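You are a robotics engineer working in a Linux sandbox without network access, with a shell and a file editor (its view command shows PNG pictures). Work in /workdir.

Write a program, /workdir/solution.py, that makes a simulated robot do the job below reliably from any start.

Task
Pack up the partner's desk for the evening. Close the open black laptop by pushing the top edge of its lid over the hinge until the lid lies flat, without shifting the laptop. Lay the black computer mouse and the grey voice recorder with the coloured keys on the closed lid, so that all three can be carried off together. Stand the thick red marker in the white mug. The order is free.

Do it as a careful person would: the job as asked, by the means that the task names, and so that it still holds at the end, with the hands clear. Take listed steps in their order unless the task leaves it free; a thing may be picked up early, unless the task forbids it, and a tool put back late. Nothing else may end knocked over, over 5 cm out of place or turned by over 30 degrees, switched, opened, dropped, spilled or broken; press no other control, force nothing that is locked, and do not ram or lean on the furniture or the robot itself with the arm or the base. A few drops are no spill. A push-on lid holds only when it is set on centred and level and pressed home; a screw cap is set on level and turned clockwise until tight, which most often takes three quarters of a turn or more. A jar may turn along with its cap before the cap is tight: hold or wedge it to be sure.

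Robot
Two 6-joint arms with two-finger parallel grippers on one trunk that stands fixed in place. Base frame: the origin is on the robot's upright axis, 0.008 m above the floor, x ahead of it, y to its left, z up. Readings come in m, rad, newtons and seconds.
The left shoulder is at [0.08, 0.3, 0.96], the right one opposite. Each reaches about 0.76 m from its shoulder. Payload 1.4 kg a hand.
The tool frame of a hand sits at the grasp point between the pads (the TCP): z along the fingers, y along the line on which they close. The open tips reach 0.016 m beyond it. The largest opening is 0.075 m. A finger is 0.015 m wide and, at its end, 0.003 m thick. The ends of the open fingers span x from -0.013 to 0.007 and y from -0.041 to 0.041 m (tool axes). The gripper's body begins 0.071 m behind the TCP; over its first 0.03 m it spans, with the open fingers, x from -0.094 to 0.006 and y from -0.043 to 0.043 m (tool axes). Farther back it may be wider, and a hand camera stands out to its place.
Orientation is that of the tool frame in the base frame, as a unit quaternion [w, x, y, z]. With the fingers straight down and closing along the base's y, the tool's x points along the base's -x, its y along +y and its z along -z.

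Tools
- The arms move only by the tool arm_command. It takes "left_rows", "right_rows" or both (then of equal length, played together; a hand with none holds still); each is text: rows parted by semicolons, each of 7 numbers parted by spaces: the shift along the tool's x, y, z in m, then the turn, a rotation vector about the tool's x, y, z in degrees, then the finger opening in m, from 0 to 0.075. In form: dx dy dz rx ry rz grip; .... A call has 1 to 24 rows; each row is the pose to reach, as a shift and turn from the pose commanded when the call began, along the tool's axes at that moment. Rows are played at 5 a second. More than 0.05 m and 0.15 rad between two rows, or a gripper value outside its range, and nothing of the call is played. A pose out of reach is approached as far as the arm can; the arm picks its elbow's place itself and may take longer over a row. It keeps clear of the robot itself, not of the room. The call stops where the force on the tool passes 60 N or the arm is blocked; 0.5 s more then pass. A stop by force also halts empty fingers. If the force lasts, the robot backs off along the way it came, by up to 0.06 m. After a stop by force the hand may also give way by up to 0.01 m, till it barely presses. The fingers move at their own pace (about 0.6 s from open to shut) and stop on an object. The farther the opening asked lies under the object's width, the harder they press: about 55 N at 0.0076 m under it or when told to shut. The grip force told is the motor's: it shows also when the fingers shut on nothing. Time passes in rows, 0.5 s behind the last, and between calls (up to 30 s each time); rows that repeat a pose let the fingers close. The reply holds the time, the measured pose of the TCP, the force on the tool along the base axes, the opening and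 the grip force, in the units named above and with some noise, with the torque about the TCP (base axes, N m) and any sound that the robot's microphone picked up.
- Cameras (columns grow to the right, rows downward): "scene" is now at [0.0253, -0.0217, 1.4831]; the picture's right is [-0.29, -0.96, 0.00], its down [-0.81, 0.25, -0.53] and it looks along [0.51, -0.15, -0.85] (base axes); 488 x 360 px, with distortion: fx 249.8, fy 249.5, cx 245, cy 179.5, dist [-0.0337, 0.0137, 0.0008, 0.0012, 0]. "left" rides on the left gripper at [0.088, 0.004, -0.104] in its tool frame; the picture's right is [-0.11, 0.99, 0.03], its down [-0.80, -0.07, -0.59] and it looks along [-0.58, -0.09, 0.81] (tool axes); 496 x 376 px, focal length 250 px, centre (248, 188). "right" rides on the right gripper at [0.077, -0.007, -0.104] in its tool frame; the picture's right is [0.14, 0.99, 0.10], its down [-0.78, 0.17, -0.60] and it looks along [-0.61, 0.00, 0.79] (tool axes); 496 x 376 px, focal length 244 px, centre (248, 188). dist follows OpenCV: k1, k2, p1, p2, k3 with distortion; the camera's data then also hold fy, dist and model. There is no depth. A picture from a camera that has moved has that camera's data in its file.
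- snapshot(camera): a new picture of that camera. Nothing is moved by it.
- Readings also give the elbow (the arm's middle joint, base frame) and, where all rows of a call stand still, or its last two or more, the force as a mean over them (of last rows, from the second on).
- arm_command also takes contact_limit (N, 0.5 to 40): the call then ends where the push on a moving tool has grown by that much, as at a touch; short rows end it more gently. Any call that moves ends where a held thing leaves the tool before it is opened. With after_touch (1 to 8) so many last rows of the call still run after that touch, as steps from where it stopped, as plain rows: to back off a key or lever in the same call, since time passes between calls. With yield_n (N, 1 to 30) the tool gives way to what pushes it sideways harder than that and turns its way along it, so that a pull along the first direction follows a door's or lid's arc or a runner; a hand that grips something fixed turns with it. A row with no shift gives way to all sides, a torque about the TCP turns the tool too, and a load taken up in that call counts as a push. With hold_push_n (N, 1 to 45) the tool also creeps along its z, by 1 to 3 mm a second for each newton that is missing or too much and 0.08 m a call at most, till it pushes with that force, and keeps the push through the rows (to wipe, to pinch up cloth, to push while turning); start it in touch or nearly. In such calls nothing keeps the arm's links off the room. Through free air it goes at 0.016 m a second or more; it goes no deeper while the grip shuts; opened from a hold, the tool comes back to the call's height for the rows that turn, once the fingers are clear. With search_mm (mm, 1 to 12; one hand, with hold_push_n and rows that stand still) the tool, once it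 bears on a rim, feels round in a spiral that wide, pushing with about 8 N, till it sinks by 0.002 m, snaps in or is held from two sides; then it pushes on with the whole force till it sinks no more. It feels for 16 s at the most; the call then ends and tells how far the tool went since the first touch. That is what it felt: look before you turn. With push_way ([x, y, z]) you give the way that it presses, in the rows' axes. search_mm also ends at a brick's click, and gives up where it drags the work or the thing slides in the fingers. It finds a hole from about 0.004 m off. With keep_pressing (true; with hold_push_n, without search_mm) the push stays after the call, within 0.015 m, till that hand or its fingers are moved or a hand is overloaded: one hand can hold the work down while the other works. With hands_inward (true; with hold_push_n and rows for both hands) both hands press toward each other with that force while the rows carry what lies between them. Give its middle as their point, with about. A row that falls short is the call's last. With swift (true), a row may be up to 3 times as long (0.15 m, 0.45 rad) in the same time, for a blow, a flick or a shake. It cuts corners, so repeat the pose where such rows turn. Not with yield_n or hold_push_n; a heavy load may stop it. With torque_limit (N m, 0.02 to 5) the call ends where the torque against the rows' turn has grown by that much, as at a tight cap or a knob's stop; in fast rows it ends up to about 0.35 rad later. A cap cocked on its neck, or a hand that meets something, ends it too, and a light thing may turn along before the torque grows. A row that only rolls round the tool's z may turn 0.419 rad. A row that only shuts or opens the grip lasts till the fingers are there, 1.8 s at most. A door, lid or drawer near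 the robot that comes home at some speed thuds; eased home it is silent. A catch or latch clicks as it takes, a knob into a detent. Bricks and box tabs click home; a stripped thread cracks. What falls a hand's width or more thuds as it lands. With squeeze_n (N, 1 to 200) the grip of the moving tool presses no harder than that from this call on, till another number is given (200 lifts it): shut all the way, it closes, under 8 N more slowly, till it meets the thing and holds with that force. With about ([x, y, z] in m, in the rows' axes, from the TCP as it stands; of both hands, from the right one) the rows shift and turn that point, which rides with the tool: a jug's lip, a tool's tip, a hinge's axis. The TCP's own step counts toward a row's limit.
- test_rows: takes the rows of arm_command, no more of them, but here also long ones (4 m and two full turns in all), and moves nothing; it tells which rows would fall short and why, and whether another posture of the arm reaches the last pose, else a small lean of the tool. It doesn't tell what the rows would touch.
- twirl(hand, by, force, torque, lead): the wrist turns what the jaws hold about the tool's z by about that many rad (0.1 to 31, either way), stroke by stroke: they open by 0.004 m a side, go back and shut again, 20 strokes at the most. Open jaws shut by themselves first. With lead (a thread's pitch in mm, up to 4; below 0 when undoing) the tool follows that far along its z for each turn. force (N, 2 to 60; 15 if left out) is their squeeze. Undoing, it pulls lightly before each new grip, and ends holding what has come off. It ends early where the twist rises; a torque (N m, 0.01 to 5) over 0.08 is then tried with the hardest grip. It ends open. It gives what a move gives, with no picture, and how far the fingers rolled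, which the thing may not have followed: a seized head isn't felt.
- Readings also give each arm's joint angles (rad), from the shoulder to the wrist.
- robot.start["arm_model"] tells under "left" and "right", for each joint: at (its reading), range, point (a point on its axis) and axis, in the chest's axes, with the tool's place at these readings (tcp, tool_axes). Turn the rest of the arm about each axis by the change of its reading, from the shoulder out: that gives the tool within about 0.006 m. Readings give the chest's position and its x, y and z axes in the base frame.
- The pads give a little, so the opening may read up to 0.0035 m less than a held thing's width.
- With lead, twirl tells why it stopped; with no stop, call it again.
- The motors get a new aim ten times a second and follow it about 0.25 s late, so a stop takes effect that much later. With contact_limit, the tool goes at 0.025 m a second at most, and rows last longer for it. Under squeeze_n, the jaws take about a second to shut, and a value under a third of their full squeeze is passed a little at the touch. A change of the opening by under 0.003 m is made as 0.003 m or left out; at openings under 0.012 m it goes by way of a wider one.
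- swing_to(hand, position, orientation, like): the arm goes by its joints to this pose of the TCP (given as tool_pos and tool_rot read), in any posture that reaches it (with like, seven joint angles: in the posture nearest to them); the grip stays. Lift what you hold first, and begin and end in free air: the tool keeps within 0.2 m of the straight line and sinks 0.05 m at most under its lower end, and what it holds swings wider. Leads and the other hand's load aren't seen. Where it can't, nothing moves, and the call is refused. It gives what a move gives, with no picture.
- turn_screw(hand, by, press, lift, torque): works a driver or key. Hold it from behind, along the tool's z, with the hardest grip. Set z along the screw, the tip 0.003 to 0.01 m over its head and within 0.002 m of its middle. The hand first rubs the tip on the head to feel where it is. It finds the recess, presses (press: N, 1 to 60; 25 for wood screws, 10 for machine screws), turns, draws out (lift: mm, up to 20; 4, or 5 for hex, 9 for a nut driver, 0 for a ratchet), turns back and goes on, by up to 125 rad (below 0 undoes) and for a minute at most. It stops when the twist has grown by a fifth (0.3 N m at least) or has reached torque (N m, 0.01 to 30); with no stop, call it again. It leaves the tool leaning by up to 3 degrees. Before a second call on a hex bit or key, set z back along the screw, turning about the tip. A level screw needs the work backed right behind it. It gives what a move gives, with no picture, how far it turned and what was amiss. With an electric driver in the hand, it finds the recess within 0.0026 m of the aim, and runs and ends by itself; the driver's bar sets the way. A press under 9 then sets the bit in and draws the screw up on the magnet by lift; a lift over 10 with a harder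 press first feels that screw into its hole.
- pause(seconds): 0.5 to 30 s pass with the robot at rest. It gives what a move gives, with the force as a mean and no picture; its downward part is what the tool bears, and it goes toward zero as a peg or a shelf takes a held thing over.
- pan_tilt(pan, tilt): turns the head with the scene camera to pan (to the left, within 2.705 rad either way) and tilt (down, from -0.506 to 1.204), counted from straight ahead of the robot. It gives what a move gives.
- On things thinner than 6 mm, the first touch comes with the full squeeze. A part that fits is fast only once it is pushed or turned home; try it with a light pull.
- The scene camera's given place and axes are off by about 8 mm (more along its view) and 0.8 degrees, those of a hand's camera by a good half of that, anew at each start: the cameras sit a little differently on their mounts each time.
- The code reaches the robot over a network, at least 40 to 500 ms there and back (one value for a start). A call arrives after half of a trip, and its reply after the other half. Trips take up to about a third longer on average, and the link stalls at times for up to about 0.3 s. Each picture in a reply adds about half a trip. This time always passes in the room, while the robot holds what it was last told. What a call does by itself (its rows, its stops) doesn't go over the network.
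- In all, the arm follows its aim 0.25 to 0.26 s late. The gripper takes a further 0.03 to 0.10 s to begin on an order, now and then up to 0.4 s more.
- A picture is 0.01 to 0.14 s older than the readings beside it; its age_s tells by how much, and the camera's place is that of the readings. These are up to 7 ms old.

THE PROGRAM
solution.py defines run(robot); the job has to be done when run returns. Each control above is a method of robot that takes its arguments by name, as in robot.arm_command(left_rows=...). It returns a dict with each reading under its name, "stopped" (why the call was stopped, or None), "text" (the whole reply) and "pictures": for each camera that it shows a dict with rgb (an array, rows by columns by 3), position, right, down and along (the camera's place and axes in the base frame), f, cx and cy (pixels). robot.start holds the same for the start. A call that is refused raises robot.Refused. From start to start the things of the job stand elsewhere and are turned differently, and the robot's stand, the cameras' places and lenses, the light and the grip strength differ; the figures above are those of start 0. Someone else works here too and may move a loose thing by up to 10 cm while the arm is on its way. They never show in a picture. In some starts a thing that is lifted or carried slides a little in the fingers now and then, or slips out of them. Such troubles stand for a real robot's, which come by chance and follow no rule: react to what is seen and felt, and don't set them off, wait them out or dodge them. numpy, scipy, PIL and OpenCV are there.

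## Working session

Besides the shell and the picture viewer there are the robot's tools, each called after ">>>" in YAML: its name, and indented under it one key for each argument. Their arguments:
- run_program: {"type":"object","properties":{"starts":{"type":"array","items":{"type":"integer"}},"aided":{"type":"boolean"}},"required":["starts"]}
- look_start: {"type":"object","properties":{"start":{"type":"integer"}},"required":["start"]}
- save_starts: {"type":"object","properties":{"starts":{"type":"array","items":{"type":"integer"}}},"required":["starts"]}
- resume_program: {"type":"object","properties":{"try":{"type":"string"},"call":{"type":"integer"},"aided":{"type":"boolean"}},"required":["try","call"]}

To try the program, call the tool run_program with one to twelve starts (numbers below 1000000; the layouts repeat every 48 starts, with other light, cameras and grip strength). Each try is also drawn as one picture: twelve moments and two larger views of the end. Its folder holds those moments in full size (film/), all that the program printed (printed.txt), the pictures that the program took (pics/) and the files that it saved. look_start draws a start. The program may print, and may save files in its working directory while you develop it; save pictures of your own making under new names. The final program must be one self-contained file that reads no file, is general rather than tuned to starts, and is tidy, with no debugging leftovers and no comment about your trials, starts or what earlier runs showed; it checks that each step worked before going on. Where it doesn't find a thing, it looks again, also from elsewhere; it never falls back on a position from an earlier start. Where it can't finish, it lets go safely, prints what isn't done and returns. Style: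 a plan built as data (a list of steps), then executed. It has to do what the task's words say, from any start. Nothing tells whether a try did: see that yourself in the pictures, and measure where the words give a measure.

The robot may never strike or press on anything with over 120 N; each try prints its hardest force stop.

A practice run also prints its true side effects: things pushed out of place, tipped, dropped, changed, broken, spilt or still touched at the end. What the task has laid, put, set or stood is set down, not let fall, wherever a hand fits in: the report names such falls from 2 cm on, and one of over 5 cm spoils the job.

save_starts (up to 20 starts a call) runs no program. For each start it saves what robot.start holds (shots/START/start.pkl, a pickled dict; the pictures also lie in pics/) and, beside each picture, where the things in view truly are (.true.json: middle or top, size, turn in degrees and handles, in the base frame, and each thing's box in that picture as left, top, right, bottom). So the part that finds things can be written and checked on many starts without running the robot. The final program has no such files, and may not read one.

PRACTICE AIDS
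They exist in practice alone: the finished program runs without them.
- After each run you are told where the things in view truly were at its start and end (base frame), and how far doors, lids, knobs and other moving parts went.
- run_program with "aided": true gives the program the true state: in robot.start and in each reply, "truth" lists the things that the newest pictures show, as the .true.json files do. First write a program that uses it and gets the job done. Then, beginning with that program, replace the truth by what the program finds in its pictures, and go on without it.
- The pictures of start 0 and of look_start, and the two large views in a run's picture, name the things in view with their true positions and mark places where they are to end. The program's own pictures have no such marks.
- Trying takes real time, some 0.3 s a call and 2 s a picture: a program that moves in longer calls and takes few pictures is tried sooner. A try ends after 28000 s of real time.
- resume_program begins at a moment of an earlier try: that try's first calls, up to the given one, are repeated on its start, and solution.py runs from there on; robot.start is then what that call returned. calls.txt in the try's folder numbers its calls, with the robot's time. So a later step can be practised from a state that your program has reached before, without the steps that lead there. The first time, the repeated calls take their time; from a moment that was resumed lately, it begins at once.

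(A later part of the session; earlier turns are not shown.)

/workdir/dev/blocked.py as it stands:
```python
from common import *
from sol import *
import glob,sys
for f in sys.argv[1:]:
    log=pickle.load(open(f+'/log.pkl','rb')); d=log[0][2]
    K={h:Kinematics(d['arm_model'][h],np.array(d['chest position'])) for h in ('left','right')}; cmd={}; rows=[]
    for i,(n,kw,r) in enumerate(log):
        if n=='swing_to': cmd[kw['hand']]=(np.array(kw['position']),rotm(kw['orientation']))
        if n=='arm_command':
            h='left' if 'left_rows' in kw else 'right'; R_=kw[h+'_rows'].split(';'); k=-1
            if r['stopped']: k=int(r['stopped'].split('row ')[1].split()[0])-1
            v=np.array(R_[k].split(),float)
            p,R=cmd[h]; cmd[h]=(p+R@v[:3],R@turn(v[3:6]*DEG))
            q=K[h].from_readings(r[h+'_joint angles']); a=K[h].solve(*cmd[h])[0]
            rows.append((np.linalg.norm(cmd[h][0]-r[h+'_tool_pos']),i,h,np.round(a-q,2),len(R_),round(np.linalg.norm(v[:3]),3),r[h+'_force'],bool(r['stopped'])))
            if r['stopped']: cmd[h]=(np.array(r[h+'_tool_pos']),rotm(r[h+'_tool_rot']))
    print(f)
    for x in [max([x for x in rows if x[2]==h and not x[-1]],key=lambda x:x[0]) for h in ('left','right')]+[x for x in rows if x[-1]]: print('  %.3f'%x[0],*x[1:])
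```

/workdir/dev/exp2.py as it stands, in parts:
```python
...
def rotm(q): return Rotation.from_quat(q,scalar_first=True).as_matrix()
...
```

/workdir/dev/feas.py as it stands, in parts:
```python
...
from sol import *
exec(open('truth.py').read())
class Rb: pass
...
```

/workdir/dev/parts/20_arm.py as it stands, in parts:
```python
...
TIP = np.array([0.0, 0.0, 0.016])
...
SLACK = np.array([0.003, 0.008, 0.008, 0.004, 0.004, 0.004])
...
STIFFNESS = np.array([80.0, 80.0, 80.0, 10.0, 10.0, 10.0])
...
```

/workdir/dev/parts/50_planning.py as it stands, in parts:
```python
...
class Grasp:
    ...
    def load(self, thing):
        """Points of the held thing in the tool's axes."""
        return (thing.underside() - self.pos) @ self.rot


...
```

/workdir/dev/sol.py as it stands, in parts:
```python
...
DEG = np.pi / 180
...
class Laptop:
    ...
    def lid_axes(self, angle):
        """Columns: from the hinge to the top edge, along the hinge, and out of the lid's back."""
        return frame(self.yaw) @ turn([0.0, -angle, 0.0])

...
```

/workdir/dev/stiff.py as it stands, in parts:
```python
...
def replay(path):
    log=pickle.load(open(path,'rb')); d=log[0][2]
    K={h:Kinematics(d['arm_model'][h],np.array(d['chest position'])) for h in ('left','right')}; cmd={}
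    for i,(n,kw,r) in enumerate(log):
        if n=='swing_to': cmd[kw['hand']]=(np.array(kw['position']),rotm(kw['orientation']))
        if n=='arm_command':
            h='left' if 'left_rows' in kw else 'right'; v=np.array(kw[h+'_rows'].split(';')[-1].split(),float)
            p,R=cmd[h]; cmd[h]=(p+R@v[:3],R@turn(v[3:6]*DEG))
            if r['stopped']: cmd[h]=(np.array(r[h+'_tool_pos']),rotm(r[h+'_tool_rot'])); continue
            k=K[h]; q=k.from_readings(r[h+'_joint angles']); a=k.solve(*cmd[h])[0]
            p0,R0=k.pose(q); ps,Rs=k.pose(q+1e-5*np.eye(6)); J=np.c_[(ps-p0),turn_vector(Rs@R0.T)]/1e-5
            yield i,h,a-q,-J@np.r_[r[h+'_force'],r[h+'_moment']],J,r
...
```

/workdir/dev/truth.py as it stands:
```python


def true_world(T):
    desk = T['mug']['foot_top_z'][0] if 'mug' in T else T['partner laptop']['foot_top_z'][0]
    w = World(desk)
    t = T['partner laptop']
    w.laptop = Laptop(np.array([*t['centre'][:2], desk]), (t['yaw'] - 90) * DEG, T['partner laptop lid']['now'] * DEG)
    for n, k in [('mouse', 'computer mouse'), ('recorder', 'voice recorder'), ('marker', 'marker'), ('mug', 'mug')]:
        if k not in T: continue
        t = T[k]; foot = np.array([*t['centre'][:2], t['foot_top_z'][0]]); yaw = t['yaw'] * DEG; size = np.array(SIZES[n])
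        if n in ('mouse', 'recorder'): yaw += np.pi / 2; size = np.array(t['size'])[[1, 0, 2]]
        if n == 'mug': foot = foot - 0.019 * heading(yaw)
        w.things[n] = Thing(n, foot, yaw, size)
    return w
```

>>> run_program:
  starts: [4,10,16,2,52]
  aided: true

```text
start 4: the program ran to its end; ended at 59 s after 26 calls; force stops 0; side effects: none; picture: runs/008_start4/film.png
truly, at the start (base frame, m): partner laptop lid middle [0.682, -0.181, 0.898], turned to 101.5 degrees (shut 0.0, open 105.0); computer mouse middle [0.642, 0.173, 0.776], turned 101.0 degrees; partner laptop middle [0.536, -0.175, 0.766], turned -92.0 degrees; voice recorder middle [0.458, 0.126, 0.769], turned 97.0 degrees; marker middle [0.517, 0.249, 0.767], turned -71.0 degrees; mug middle [0.624, 0.305, 0.806], turned 178.0 degrees; partner laptop print key middle [0.574, -0.326, 0.772], slid to -0.0 (shut 0.0, open 0.002); voice recorder record key middle [0.462, 0.127, 0.782], slid to -0.0 (shut 0.0, open 0.002); voice recorder stop key middle [0.483, 0.13, 0.782], slid to -0.0 (shut 0.0, open 0.002); voice recorder play key middle [0.505, 0.132, 0.782], slid to -0.0 (shut 0.0, open 0.002); partner laptop power key middle [0.628, -0.328, 0.772], slid to -0.0 (shut 0.0, open 0.002)
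truly, at the end (base frame, m): partner laptop lid middle [0.681, -0.181, 0.898], turned to 101.3 degrees (shut 0.0, open 105.0); computer mouse middle [0.642, 0.173, 0.776], turned 101.0 degrees; partner laptop middle [0.536, -0.176, 0.766], turned -92.0 degrees; voice recorder middle [0.458, 0.126, 0.769], turned 97.0 degrees; marker middle [0.517, 0.249, 0.767], turned -71.0 degrees; mug middle [0.624, 0.305, 0.806], turned 178.0 degrees; partner laptop print key middle [0.574, -0.327, 0.773], slid to -0.0 (shut 0.0, open 0.002); voice recorder record key middle [0.462, 0.127, 0.782], slid to -0.0 (shut 0.0, open 0.002)
truly, parts that move: partner laptop lid turns from 0 (shut) to 105 (open) degrees: 101.5 at the start, 101.3 to 101.5 on the way, 101.3 at the end; partner laptop print key slides from 0 (shut) to 2 (open) mm: -0 at the start, -0 to -0 on the way, -0 at the end; voice recorder record key slides from 0 (shut) to 2 (open) mm: -0 at the start, -0 to -0 on the way, -0 at the end; voice recorder stop key slides from 0 (shut) to 2 (open) mm: -0 at the start, -0 to -0 on the way, -0 at the end; voice recorder play key slides from 0 (shut) to 2 (open) mm: -0 at the start, -0 to -0 on the way, -0 at the end; partner laptop power key slides from 0 (shut) to 2 (open) mm: -0 at the start, -0 to -0 on the way, -0 at the end
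the left arm was stopped: stopped in row 14 (left hand): the arm was blocked (hand on something outside); the commanded pose is now the measured one

start 10: the program ran to its end; ended at 90 s after 58 calls; force stops 0; side effects: partner laptop was pushed out of place; picture: runs/008_start10/film.png
truly, at the start (base frame, m): partner laptop lid middle [0.553, -0.28, 0.882], turned to 105.0 degrees (shut 0.0, open 105.0); computer mouse middle [0.609, 0.191, 0.764], turned 176.0 degrees; partner laptop middle [0.504, -0.135, 0.751], turned -161.0 degrees; voice recorder middle [0.436, 0.139, 0.755], turned 134.0 degrees; marker middle [0.397, 0.294, 0.753], turned 103.0 degrees; mug middle [0.493, 0.313, 0.791], turned 107.0 degrees; voice recorder play key middle [0.471, 0.172, 0.768], slid to -0.0 (shut 0.0, open 0.002); voice recorder stop key middle [0.455, 0.157, 0.768], slid to -0.0 (shut 0.0, open 0.002); voice recorder record key middle [0.439, 0.142, 0.768], slid to -0.0 (shut 0.0, open 0.002); partner laptop power key middle [0.394, -0.275, 0.758], slid to -0.0 (shut 0.0, open 0.002); partner laptop print key middle [0.377, -0.224, 0.758], slid to -0.0 (shut 0.0, open 0.002); mobile phone middle [0.619, -0.724, 0.748], turned -78.0 degrees; summons sheet middle [0.698, 0.564, 0.744], its own corners [[0.527, 0.628, 0.745], [0.581, 0.425, 0.745], [0.868, 0.501, 0.745], [0.815, 0.704, 0.744]], 100% lying open; court diary middle [0.81, 0.307, 0.784], turned -73.0 degrees
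truly, at the end (base frame, m): partner laptop lid middle [0.458, -0.063, 0.868], turned to 58.7 degrees (shut 0.0, open 105.0); computer mouse middle [0.609, 0.191, 0.764], turned 176.0 degrees; partner laptop middle [0.459, -0.004, 0.75], turned -179.0 degrees; voice recorder middle [0.437, 0.173, 0.755], turned 116.0 degrees; marker middle [0.397, 0.294, 0.753], turned 103.0 degrees; mug middle [0.493, 0.313, 0.791], turned 107.0 degrees; voice recorder record key middle [0.441, 0.175, 0.768], slid to -0.0 (shut 0.0, open 0.002); voice recorder stop key middle [0.461, 0.184, 0.768], slid to -0.0 (shut 0.0, open 0.002); voice recorder play key middle [0.48, 0.194, 0.768], slid to -0.0 (shut 0.0, open 0.002); partner laptop print key middle [0.31, -0.049, 0.756], slid to -0.0 (shut 0.0, open 0.002)
truly, parts that move: partner laptop lid turns from 0 (shut) to 105 (open) degrees: 105 at the start, 58.7 to 105 on the way, 58.7 at the end; voice recorder play key slides from 0 (shut) to 2 (open) mm: -0 at the start, -0 to -0 on the way, -0 at the end; voice recorder stop key slides from 0 (shut) to 2 (open) mm: -0 at the start, -0 to -0 on the way, -0 at the end; voice recorder record key slides from 0 (shut) to 2 (open) mm: -0 at the start, -0 to -0 on the way, -0 at the end; partner laptop power key slides from 0 (shut) to 2 (open) mm: -0 at the start, -0 to -0 on the way, -0 at the end; partner laptop print key slides from 0 (shut) to 2 (open) mm: -0 at the start, -0 to -0 on the way, -0 at the end

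start 16: the program ran to its end; ended at 85 s after 49 calls; force stops 0; side effects: none; picture: runs/008_start16/film.png
truly, at the start (base frame, m): partner laptop lid middle [0.669, -0.204, 0.881], turned to 105.0 degrees (shut 0.0, open 105.0); computer mouse middle [0.607, 0.12, 0.762], turned 174.0 degrees; partner laptop middle [0.517, -0.194, 0.751], turned -94.0 degrees; voice recorder middle [0.425, 0.215, 0.755], turned -172.0 degrees; marker middle [0.396, 0.359, 0.753], turned -28.0 degrees; mug middle [0.546, 0.306, 0.791], turned 110.0 degrees; voice recorder play key middle [0.418, 0.262, 0.767], slid to -0.0 (shut 0.0, open 0.002); voice recorder stop key middle [0.421, 0.24, 0.767], slid to -0.0 (shut 0.0, open 0.002); voice recorder record key middle [0.424, 0.219, 0.767], slid to -0.0 (shut 0.0, open 0.002); partner laptop print key middle [0.55, -0.346, 0.758], slid to -0.0 (shut 0.0, open 0.002); partner laptop power key middle [0.603, -0.35, 0.758], slid to -0.0 (shut 0.0, open 0.002); court diary middle [0.825, 0.208, 0.784], turned -72.0 degrees; summons sheet middle [0.761, 0.52, 0.744], its own corners [[0.599, 0.602, 0.744], [0.63, 0.394, 0.744], [0.924, 0.439, 0.744], [0.892, 0.646, 0.744]], 100% lying open
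truly, at the end (base frame, m): partner laptop lid middle [0.667, -0.205, 0.882], turned to 104.1 degrees (shut 0.0, open 105.0); computer mouse middle [0.607, 0.12, 0.762], turned 174.0 degrees; partner laptop middle [0.517, -0.195, 0.751], turned -94.0 degrees; voice recorder middle [0.425, 0.215, 0.755], turned -172.0 degrees; marker middle [0.396, 0.359, 0.753], turned -28.0 degrees; mug middle [0.546, 0.306, 0.791], turned 110.0 degrees; voice recorder play key middle [0.418, 0.262, 0.767], slid to -0.0 (shut 0.0, open 0.002); voice recorder stop key middle [0.421, 0.24, 0.767], slid to -0.0 (shut 0.0, open 0.002); voice recorder record key middle [0.424, 0.219, 0.767], slid to -0.0 (shut 0.0, open 0.002); partner laptop print key middle [0.55, -0.347, 0.758], slid to -0.0 (shut 0.0, open 0.002)
truly, parts that move: partner laptop lid turns from 0 (shut) to 105 (open) degrees: 105 at the start, 104.1 to 105 on the way, 104.1 at the end; voice recorder play key slides from 0 (shut) to 2 (open) mm: -0 at the start, -0 to -0 on the way, -0 at the end; voice recorder stop key slides from 0 (shut) to 2 (open) mm: -0 at the start, -0 to -0 on the way, -0 at the end; voice recorder record key slides from 0 (shut) to 2 (open) mm: -0 at the start, -0 to -0 on the way, -0 at the end; partner laptop print key slides from 0 (shut) to 2 (open) mm: -0 at the start, -0 to -0 on the way, -0 at the end; partner laptop power key slides from 0 (shut) to 2 (open) mm: -0 at the start, -0 to -0 on the way, -0 at the end

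start 2: the program ran to its end; ended at 94 s after 47 calls; force stops 0; side effects: none; picture: runs/008_start2/film.png
truly, at the start (base frame, m): partner laptop lid middle [0.515, -0.251, 0.894], turned to 104.7 degrees (shut 0.0, open 105.0); computer mouse middle [0.642, 0.13, 0.775], turned -171.0 degrees; partner laptop middle [0.664, -0.223, 0.764], turned 101.0 degrees; voice recorder middle [0.464, 0.117, 0.767], turned 85.0 degrees; marker middle [0.509, 0.232, 0.765], turned -73.0 degrees; mug middle [0.605, 0.26, 0.804], turned 138.0 degrees; voice recorder record key middle [0.468, 0.117, 0.78], slid to -0.0 (shut 0.0, open 0.002); voice recorder stop key middle [0.49, 0.115, 0.78], slid to -0.0 (shut 0.0, open 0.002); voice recorder play key middle [0.512, 0.113, 0.78], slid to -0.0 (shut 0.0, open 0.002); partner laptop power key middle [0.542, -0.094, 0.771], slid to -0.0 (shut 0.0, open 0.002); partner laptop print key middle [0.594, -0.084, 0.771], slid to -0.0 (shut 0.0, open 0.002)
truly, at the end (base frame, m): partner laptop lid middle [0.665, -0.223, 0.778], turned to -0.0 degrees (shut 0.0, open 105.0); computer mouse middle [0.642, 0.13, 0.775], turned -171.0 degrees; partner laptop middle [0.664, -0.223, 0.764], turned 100.0 degrees; voice recorder middle [0.464, 0.117, 0.767], turned 85.0 degrees; marker middle [0.509, 0.232, 0.765], turned -73.0 degrees; mug middle [0.605, 0.26, 0.804], turned 138.0 degrees; voice recorder record key middle [0.468, 0.117, 0.78], slid to -0.0 (shut 0.0, open 0.002)
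truly, parts that move: partner laptop lid turns from 0 (shut) to 105 (open) degrees: 104.7 at the start, -0 to 104.7 on the way, -0 at the end; voice recorder record key slides from 0 (shut) to 2 (open) mm: -0 at the start, -0 to -0 on the way, -0 at the end; voice recorder stop key slides from 0 (shut) to 2 (open) mm: -0 at the start, -0 to -0 on the way, -0 at the end; voice recorder play key slides from 0 (shut) to 2 (open) mm: -0 at the start, -0 to -0 on the way, -0 at the end; partner laptop power key slides from 0 (shut) to 2 (open) mm: -0 at the start, -0 to -0 on the way, -0 at the end; partner laptop print key slides from 0 (shut) to 2 (open) mm: -0 at the start, -0 to -0 on the way, -0 at the end

start 52: the program ran to its end; ended at 54 s after 29 calls; force stops 0; side effects: none; picture: runs/008_start52/film.png
truly, at the start (base frame, m): partner laptop lid middle [0.682, -0.181, 0.898], turned to 101.5 degrees (shut 0.0, open 105.0); computer mouse middle [0.642, 0.173, 0.776], turned 101.0 degrees; partner laptop middle [0.536, -0.175, 0.766], turned -92.0 degrees; voice recorder middle [0.458, 0.126, 0.769], turned 97.0 degrees; marker middle [0.517, 0.249, 0.767], turned -71.0 degrees; mug middle [0.624, 0.305, 0.806], turned 178.0 degrees; partner laptop print key middle [0.574, -0.326, 0.772], slid to -0.0 (shut 0.0, open 0.002); voice recorder record key middle [0.462, 0.127, 0.782], slid to -0.0 (shut 0.0, open 0.002); voice recorder stop key middle [0.483, 0.13, 0.782], slid to -0.0 (shut 0.0, open 0.002); voice recorder play key middle [0.505, 0.132, 0.782], slid to -0.0 (shut 0.0, open 0.002); partner laptop power key middle [0.628, -0.328, 0.772], slid to -0.0 (shut 0.0, open 0.002)
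truly, at the end (base frame, m): partner laptop lid middle [0.59, -0.177, 0.88], turned to 56.1 degrees (shut 0.0, open 105.0); computer mouse middle [0.642, 0.173, 0.776], turned 101.0 degrees; partner laptop middle [0.536, -0.175, 0.766], turned -92.0 degrees; voice recorder middle [0.458, 0.126, 0.769], turned 97.0 degrees; marker middle [0.517, 0.249, 0.767], turned -71.0 degrees; mug middle [0.624, 0.305, 0.806], turned 178.0 degrees; partner laptop print key middle [0.574, -0.326, 0.773], slid to -0.0 (shut 0.0, open 0.002); partner laptop power key middle [0.628, -0.328, 0.773], slid to -0.0 (shut 0.0, open 0.002); voice recorder stop key middle [0.483, 0.13, 0.782], slid to -0.0 (shut 0.0, open 0.002); voice recorder record key middle [0.462, 0.127, 0.782], slid to -0.0 (shut 0.0, open 0.002); voice recorder play key middle [0.505, 0.132, 0.782], slid to -0.0 (shut 0.0, open 0.002); costs sheet middle [0.868, -0.134, 0.759], its own corners [[0.908, -0.053, 0.758], [0.804, -0.069, 0.758], [0.828, -0.215, 0.758], [0.931, -0.199, 0.758]], 100% lying open
truly, parts that move: partner laptop lid turns from 0 (shut) to 105 (open) degrees: 101.5 at the start, 56.1 to 101.7 on the way, 56.1 at the end; partner laptop print key slides from 0 (shut) to 2 (open) mm: -0 at the start, -0 to -0 on the way, -0 at the end; voice recorder record key slides from 0 (shut) to 2 (open) mm: -0 at the start, -0 to -0 on the way, -0 at the end; voice recorder stop key slides from 0 (shut) to 2 (open) mm: -0 at the start, -0 to -0 on the way, -0 at the end; voice recorder play key slides from 0 (shut) to 2 (open) mm: -0 at the start, -0 to -0 on the way, -0 at the end; partner laptop power key slides from 0 (shut) to 2 (open) mm: -0 at the start, -0 to -0 on the way, -0 at the end
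no clear way for the left arm
^^^^^^^^^^^^^^^^^^^^^^^^^^^^^^^
  File "solution.py", line 601, in route
    raise Setback(f"no clear way for the {arm.side} arm")
<run_path>.Setback: no clear way for the left arm

During handling of the above exception, another exception occurred:

Traceback (most recent call last):
  File "solution.py", line 955, in run
    _run(Logged())
    ~~~~^^^^^^^^^^
  File "solution.py", line 925, in run
    job.survey()
    ~~~~~~~~~~^^
  File "solution.py", line 762, in survey
    self.move(arm, arm.rest)
    ~~~~~~~~~^^^^^^^^^^^^^^^
  File "solution.py", line 754, in move
    arm.follow(route(self.world, arm, posture, other, load, ignore), pace=0.04 if load is None else 0.025)
               ~~~~~^^^^^^^^^^^^^^^^^^^^^^^^^^^^^^^^^^^^^^^^^^^^^^^
  File "solution.py", line 601, in route
    raise Setback(f"no clear way for the {arm.side} arm")
<run_path>.Setback: no clear way for the left arm
```

```bash
cd /workdir/runs; for s in 4 10 16 2 52; do echo == $s; grep -v "clear_view\|shut_lid" 008_start$s/debug.txt | cut -c4-150 | sed 's/  */ /g;s/np.float64//g' | awk 'NR<=13 || /home|holding|end|thud/' ; done
```

```text
== 4
 plan right 0.105 3.6848 77.7982 ((1.974517604722326), (60.9), array([0.075, 0.08 , 0.015]))
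 held [-3. 2. -6.] [ -0.3 0.2 -11.9]
 lid 102 5 [-13.9 0.2 -2. ] (101.5, [0.0, 0.0], 0, 0)
 lid 95 29 [ -9.1 0.4 -13.6] (101.4, [0.0, -1.0], 0, 0)
 call 18 ['stopped in row 14 (left hand): the arm was blocked (hand on something outside); the commanded pose is now the measured one']
 left arm was stopped: stopped in row 14 (left hand): the arm was blocked (hand on something outside); the commanded pose is now the measured one
== 10
 plan right 0.07 -0.0235 10.3919 ((0.4771276229007734), (47.0), array([0.055, 0.08 , 0.015]))
 held [ 2. -1. 1.] [ 0. -0.1 -12.6]
 lid 105 2 [-0.6 -0.3 0.1] (105.0, [0.0, 0.0], 0, 1)
 lid 98 23 [-2.3 -0.4 -3.6] (105.0, [0.0, 0.0], 0, 1)
 held [ 0. -1. -0.] [ 0.7 -1.9 -16.8]
 lid 98 21 [-3.7 -0.5 -6.8] (105.0, [0.0, 0.0], 0, 1)
 held [-0. -1. -1.] [ 1.2 -3.5 -20.5]
 lid 98 20 [-5.1 -0.4 -9.7] (104.9, [0.0, 0.0], 0, 1)
 held [-1. -1. -2.] [ 1.7 -5. -24. ]
 lid 98 18 [ -6.5 -0.2 -12.3] (104.8, [0.0, 0.0], 0, 1)
 lid 98 9 [ -7.9 0.2 -13.5] (103.0, [0.0, 0.0], 0, 1)
 held [-3. 1. -5.] [ 2.3 -6.8 -27.7]
 lid 92 11 [ -7.7 0.3 -15.1] (97.9, [0.0, 0.0], 0, 1)
 holding [-0.748 -0.5442 -1.4211] [ 1.3947 -3.9954 -21.4667]
 home 0.0073 -0.0029 (58.7, [-45.0, 131.0], -18, 0)
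 home 0.0009 -0.0038 (58.7, [-45.0, 131.0], -18, 0)
 end (58.7, [-45.0, 131.0], -18, 0)
== 16
 plan right -0.07 4.5166 86.1935 ((1.1114586582767583), (59.0625), array([ 0.055, -0.08 , 0.015]))
 held [-1. -0. 6.] [ 1.6 -2.1 -14. ]
 held [0. 2. 4.] [ 3.8 -3. -18.4]
 lid 105 3 [-12.1 0.4 -1.8] (105.0, [0.0, -1.0], 0, 0)
 lid 98 21 [ -8.6 2.1 -11.6] (104.9, [0.0, -1.0], 0, 0)
 held [-3. 7. -7.] [ 8.9 -2. -29.5]
 lid 98 18 [-11.1 1.8 -20.3] (104.8, [0.0, -1.0], 0, 0)
 held [-1. 8. -7.] [ 14.5 -2.7 -31.4]
 lid 98 -93 [-0.3 0.2 -0.8] (104.1, [0.0, -1.0], 0, 0)
 held [0. 1. 5.] [ 2.3 -2.6 -15.9]
 lid 92 -28 [ 1.7 0.7 -0.6] (104.1, [0.0, -1.0], 0, 0)
 lid 85 -13 [ 2.5 0.7 -1.3] (104.1, [0.0, -1.0], 0, 0)
 lid 79 -10 [ 1.7 0.5 -1. ] (104.1, [0.0, -1.0], 0, 0)
 holding [-0.5541 0.4609 5.0863] [ 2.2387 -2.2988 -15.5502]
 home 0.0129 0.0149 (104.1, [0.0, -1.0], 0, 0)
 home 0.0002 0.0147 (104.1, [0.0, -1.0], 0, 0)
 end (104.1, [0.0, -1.0], 0, 0)
== 2
 plan right 0.135 0.5648 21.876 ((4.7950752857955266), (69.80000000000001), array([0.075, 0.15 , 0.015]))
 held [-1. -0. -4.] [ -0.8 0.5 -11.2]
 lid 105 2 [-1.5 -0.3 0.3] (104.7, [0.0, 0.0], 0, 0)
 lid 98 18 [-2.2 -0.4 -2.6] (103.6, [0.0, 0.0], 0, 0)
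 lid 98 6 [-3. -0.2 -3.6] (101.1, [0.0, 0.0], 0, 0)
 held [-5. -4. -8.] [ -3.7 1.1 -14.8]
 lid 91 2 [-2.8 -0.2 -3.8] (92.9, [0.0, 0.0], 0, 0)
 lid 84 5 [-1.4 -0.3 -4.2] (86.6, [0.0, 0.0], 0, 0)
 lid 77 4 [-2. -0.3 -4.5] (79.7, [0.0, 0.0], 0, 0)
 lid 70 4 [-1.9 -0.4 -4.6] (72.9, [0.0, 0.0], 0, 0)
 holding [-5.5981 -3.5368 -8.6673] [ -3.9063 1.1707 -14.7009]
 lid 63 3 [-0.8 -0.1 -5.1] (66.1, [0.0, 0.0], 0, 0)
 lid 56 -1 [-1.2 -0.3 -5.2] (57.2, [0.0, 0.0], 0, 0)
 call 40 ['heard: thud']
 home 0.0039 0.017 (-0.0, [0.0, 0.0], -1, 0)
 home -0.0003 0.0173 (-0.0, [0.0, 0.0], -1, 0)
 end (-0.0, [0.0, 0.0], -1, 0)
== 52
 plan right 0.105 3.6849 77.7973 ((1.9745176047223563), (60.9), array([0.075, 0.08 , 0.015]))
 held [-2. 3. -6.] [ 0.3 -0.5 -11.8]
 lid 102 4 [-14. 0.2 -1.2] (101.3, [0.0, 0.0], 0, 0)
 lid 95 6 [-10.3 0.2 -1.3] (92.1, [0.0, 0.0], 0, 0)
 lid 88 13 [-6.5 0.1 -2.5] (86.7, [0.0, 0.0], 0, 0)
 lid 81 -8 [-2.5 0.2 -1. ] (74.1, [0.0, 0.0], 0, 0)
 lid 74 2 [ 2. 0.5 -2.7] (70.8, [0.0, 0.0], 0, 0)
 lid 68 -8 [ 1.3 0.3 -2.2] (62.9, [0.0, 0.0], 0, 0)
 lid 61 -3 [-0.6 0.2 -2.4] (56.5, [0.0, 0.0], 0, 0)
 holding [-1.7545 3.0699 -5.9846] [ 0.2539 -0.4572 -11.7307]
clear way for the left arm
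^^^^^^^^^^^^^^^^^^^^^^^^^^^^
ile "solution.py", line 601, in route
```

```bash
cd /workdir/runs; cat > /workdir/dev/dbg.sh <<'E'
#!/bin/bash
cut -c4-190 /workdir/runs/$1/debug.txt | sed 's/  */ /g;s/np.float64//g;s/\.0\([],]\)/\1/g;s/\[ /[/g;s/array//g'
E
chmod +x /workdir/dev/dbg.sh; /workdir/dev/dbg.sh 008_start10 | sed -n '16,34p'; cd ../dev; python3 blocked.py ../runs/008_start{4,16}; python3 - <<'E'
import pickle
log=pickle.load(open('/workdir/runs/008_start10/log.pkl','rb'))
print([t for t in log[0][2]['truth'] if t['name'] in('partner laptop lid','partner laptop')])
E
```

```text
 lid 85 17 [-7.7 0.4 -17.7] (93.7, [0, 0], 0, 1)
 held [-3. 1. -6.] [2.8 -8. -28.7]
 lid 85 9 [-5.8 1.5 -18. ] (91.3, [0, 0], 0, 1)
 lid 79 9 [-6. 1.4 -18.1] (84.7, [0, 0], 0, 1)
 lid 72 10 [-6.2 0.8 -18.4] (78.7, [0, 0], 0, 1)
 held [-1. -0. -2.] [2.2 -6.2 -26.2]
 lid 66 13 [-4.1 0.7 -18.7] (73.7, [0, 0], 0, 1)
 lid 59 15 [-3.2 0.3 -19. ] (68, [0, 0], 0, 1)
 held [-1. -0. -2.] [1.3 -4. -21.7]
 lid 52 21 [-2.9 -0.3 -21.2] (64.6, [0, 0], 0, 1)
 lid 52 18 [-3.6 0.1 -22. ] (63.8, [0, 0], 0, 1)
 lid 52 15 [-1.8 0.5 -20.6] (63, [0, 0], 0, 1)
 lid 52 15 [-0.8 0.4 -19.4] (63, [0, 0], 0, 1)
 lid 52 16 [0.2 0.4 -18.3] (62.9, [0, 0], 0, 1)
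 holding [-0.748 -0.5442 -1.4211] [1.3947 -3.9954 -21.4667]
 lid 46 -20 [-4.2 0. -10.2] (61.8, [-21, 45], -14, 0)
 lid 39 -3 [-2.4 -2.3 -11.7] (61.7, [-20, 49], -15, 0)
 lid 33 8 [-3. -3. -18.5] (61.4, [-22, 55], -15, 0)
 lid 26 8 [-3.4 -2.2 -25.7] (59.5, [-24, 62], -15, 0)
../runs/008_start4
  0.128 13 left [ 0.    0.09  0.05  0.2   0.03 -0.04] 12 0.135 [-2.5, 3.8, 10.7] False
  0.176 16 right [-0.    0.1   0.09  0.34 -0.   -0.  ] 13 0.146 [-0.3, 1.0, 12.2] False
  0.283 18 left [ 0.03  0.22  0.08  0.5  -0.01 -0.05] 14 0.158 [-9.3, 12.3, 5.2] True
../runs/008_start16
  0.222 19 left [ 0.03  0.18  0.09  0.34 -0.19  0.06] 8 0.09 [-6.9, 1.3, 27.8] False
  0.176 20 right [ 0.04  0.05  0.08  0.5  -0.09 -0.01] 5 0.059 [22.3, 0.0, 9.6] False
[{'name': 'partner laptop lid', 'centre': [0.553, -0.28, 0.882], 'handles': [[0.562, -0.307, 0.99]], 'moves': 'turns', 'axis': [0.95, 0.32, 0.0], 'pivot': [0.543, -0.249, 0.764], 'now': 105.0, 'shut_open': [0.0, 105.0]}, {'name': 'partner laptop', 'centre': [0.504, -0.135, 0.751], 'size': [0.36, 0.245, 0.015], 'yaw': -161.0, 'tilt': 0, 'foot_top_z': [0.744, 0.759]}]
```

```bash
cd /workdir/dev; cat > lidlog.py <<'E'
from stiff import *
exec(open('truth.py').read())
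f=sys.argv[1]; T={}
for i,h,l,t,J,r in replay(f+'/log.pkl'):
    T.update({t['name']:t for t in r['truth']})
    if h=='right' and int(sys.argv[2])<=i<=int(sys.argv[3]):
        L=true_world(T).laptop; A=L.lid_axes(L.angle); R=rotm(r[h+'_tool_rot'])
        F=np.linalg.lstsq(J[:,:3]/(STIFFNESS*SLACK)[:,None],l/SLACK,rcond=None)[0]
        print(i,'%.1f'%(L.angle/DEG),'tip',np.round((r[h+'_tool_pos']+R@TIP-L.hinge)@A*1000),'F',np.round(F@A,1),'back in tool',np.round(A[:,2]@R,2),'rad',np.round(A[:,0]@R,2))
E
python3 lidlog.py ../runs/008_start10 14 39; python3 lidlog.py ../runs/008_start16 15 22;  python3 lidlog.py ../runs/008_start52 15 22
```

```text
14 105.0 tip [206.  71.  53.] F [ 0.5 -0.2  0.1] back in tool [-0.47 -0.88 -0.04] rad [-0.38  0.25 -0.89]
15 105.0 tip [210.  72.  16.] F [-0.6 -0.3  0.1] back in tool [-0.47 -0.88 -0.05] rad [-0.38  0.25 -0.89]
16 105.0 tip [210.  72.  16.] F [-0.4 -0.3  0.1] back in tool [-0.47 -0.88 -0.05] rad [-0.38  0.25 -0.89]
17 105.0 tip [211.  69.  11.] F [-2.5 -0.4 -3.3] back in tool [-0.42 -0.91 -0.  ] rad [-0.41  0.2  -0.89]
19 105.0 tip [210.  69.   9.] F [-4.3 -0.4 -6.3] back in tool [-0.42 -0.91 -0.01] rad [-0.41  0.2  -0.89]
21 104.9 tip [210.  69.   8.] F [-6.4 -0.4 -9. ] back in tool [-0.42 -0.91 -0.01] rad [-0.41  0.2  -0.89]
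23 104.8 tip [209.  69.   7.] F [ -7.7  -0.1 -11.5] back in tool [-0.42 -0.91 -0.02] rad [-0.4   0.2  -0.89]
24 103.0 tip [207.  69.   4.] F [ -8.8   0.2 -12.9] back in tool [-0.44 -0.9  -0.08] rad [-0.37  0.26 -0.89]
26 97.9 tip [202.  69.  -0.] F [ -9.    0.4 -14.1] back in tool [-0.42 -0.89 -0.17] rad [-0.33  0.33 -0.89]
27 93.7 tip [195.  68.  -1.] F [-10.5   0.2 -16.4] back in tool [-0.39 -0.89 -0.24] rad [-0.3   0.36 -0.88]
29 91.3 tip [194.  69.  -2.] F [ -7.7   1.3 -17.3] back in tool [-0.39 -0.88 -0.28] rad [-0.27  0.4  -0.87]
30 84.7 tip [189.  69.  -2.] F [ -8.1   1.3 -17.5] back in tool [-0.37 -0.84 -0.4 ] rad [-0.22  0.5  -0.84]
31 78.7 tip [186.  69.  -2.] F [ -8.1   0.9 -17.5] back in tool [-0.33 -0.8  -0.5 ] rad [-0.19  0.57 -0.8 ]
33 73.7 tip [173.  71.  -3.] F [ -6.8   0.7 -18. ] back in tool [-0.28 -0.78 -0.55] rad [-0.17  0.61 -0.78]
34 68.0 tip [168.  72.  -3.] F [ -6.2   0.4 -18.3] back in tool [-0.23 -0.75 -0.62] rad [-0.17  0.66 -0.74]
36 64.6 tip [157.  73.  -4.] F [ -7.4  -0.4 -20.2] back in tool [-0.19 -0.75 -0.63] rad [-0.18  0.66 -0.73]
37 63.8 tip [157.  73.  -4.] F [ -7.9   0.  -20.9] back in tool [-0.19 -0.74 -0.64] rad [-0.18  0.67 -0.72]
38 63.0 tip [150.  74.  -4.] F [ -5.5   0.5 -19.9] back in tool [-0.18 -0.74 -0.65] rad [-0.16  0.67 -0.72]
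39 63.0 tip [150.  74.  -4.] F [ -4.3   0.4 -18.9] back in tool [-0.18 -0.74 -0.65] rad [-0.16  0.67 -0.72]
15 105.0 tip [238. -70.  35.] F [-0.6  0.4 -1.4] back in tool [-0.17 -0.23  0.96] rad [-0.95  0.31 -0.1 ]
17 105.0 tip [231. -70.  34.] F [-12.1   0.3  -1.8] back in tool [-0.19 -0.22  0.96] rad [-0.94  0.31 -0.12]
18 104.9 tip [232. -67.  21.] F [ -9.8   2.1 -10.6] back in tool [-0.34 -0.14  0.93] rad [-0.91  0.29 -0.29]
20 104.8 tip [229. -68.  19.] F [-13.3   1.9 -19.2] back in tool [-0.36 -0.14  0.92] rad [-0.91  0.29 -0.31]
22 104.1 tip [127. -95. -86.] F [-0.4  0.3 -0.8] back in tool [-0.79 -0.12  0.6 ] rad [-0.61  0.27 -0.74]
15 101.7 tip [265. 105.  36.] F [-2.7  0.  -0.3] back in tool [-0.1  -0.05  0.99] rad [-0.99 -0.01 -0.1 ]
16 101.3 tip [254. 103.  38.] F [-14.    0.2  -1.3] back in tool [-0.13 -0.06  0.99] rad [-0.99 -0.01 -0.13]
17 92.1 tip [242. 105.  45.] F [-10.2   0.2  -1.9] back in tool [-0.52 -0.06  0.85] rad [-0.85  0.01 -0.52]
18 86.7 tip [236. 105.  43.] F [-6.5  0.1 -2.5] back in tool [-0.66 -0.06  0.75] rad [-0.75  0.01 -0.66]
19 74.1 tip [207. 106.  40.] F [-2.4  0.2 -1.3] back in tool [-0.91 -0.06  0.4 ] rad [-0.41  0.03 -0.91]
20 70.8 tip [204. 106.  34.] F [ 2.2  0.4 -2.7] back in tool [-0.95 -0.06  0.29] rad [-0.29  0.03 -0.96]
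21 62.9 tip [199. 106.  23.] F [ 1.3  0.3 -2. ] back in tool [-1.   -0.05  0.01] rad [-0.01  0.04 -1.  ]
22 56.5 tip [209. 106.  24.] F [-0.3  0.3 -2.5] back in tool [-0.98 -0.05 -0.2 ] rad [ 0.2   0.04 -0.98]
```

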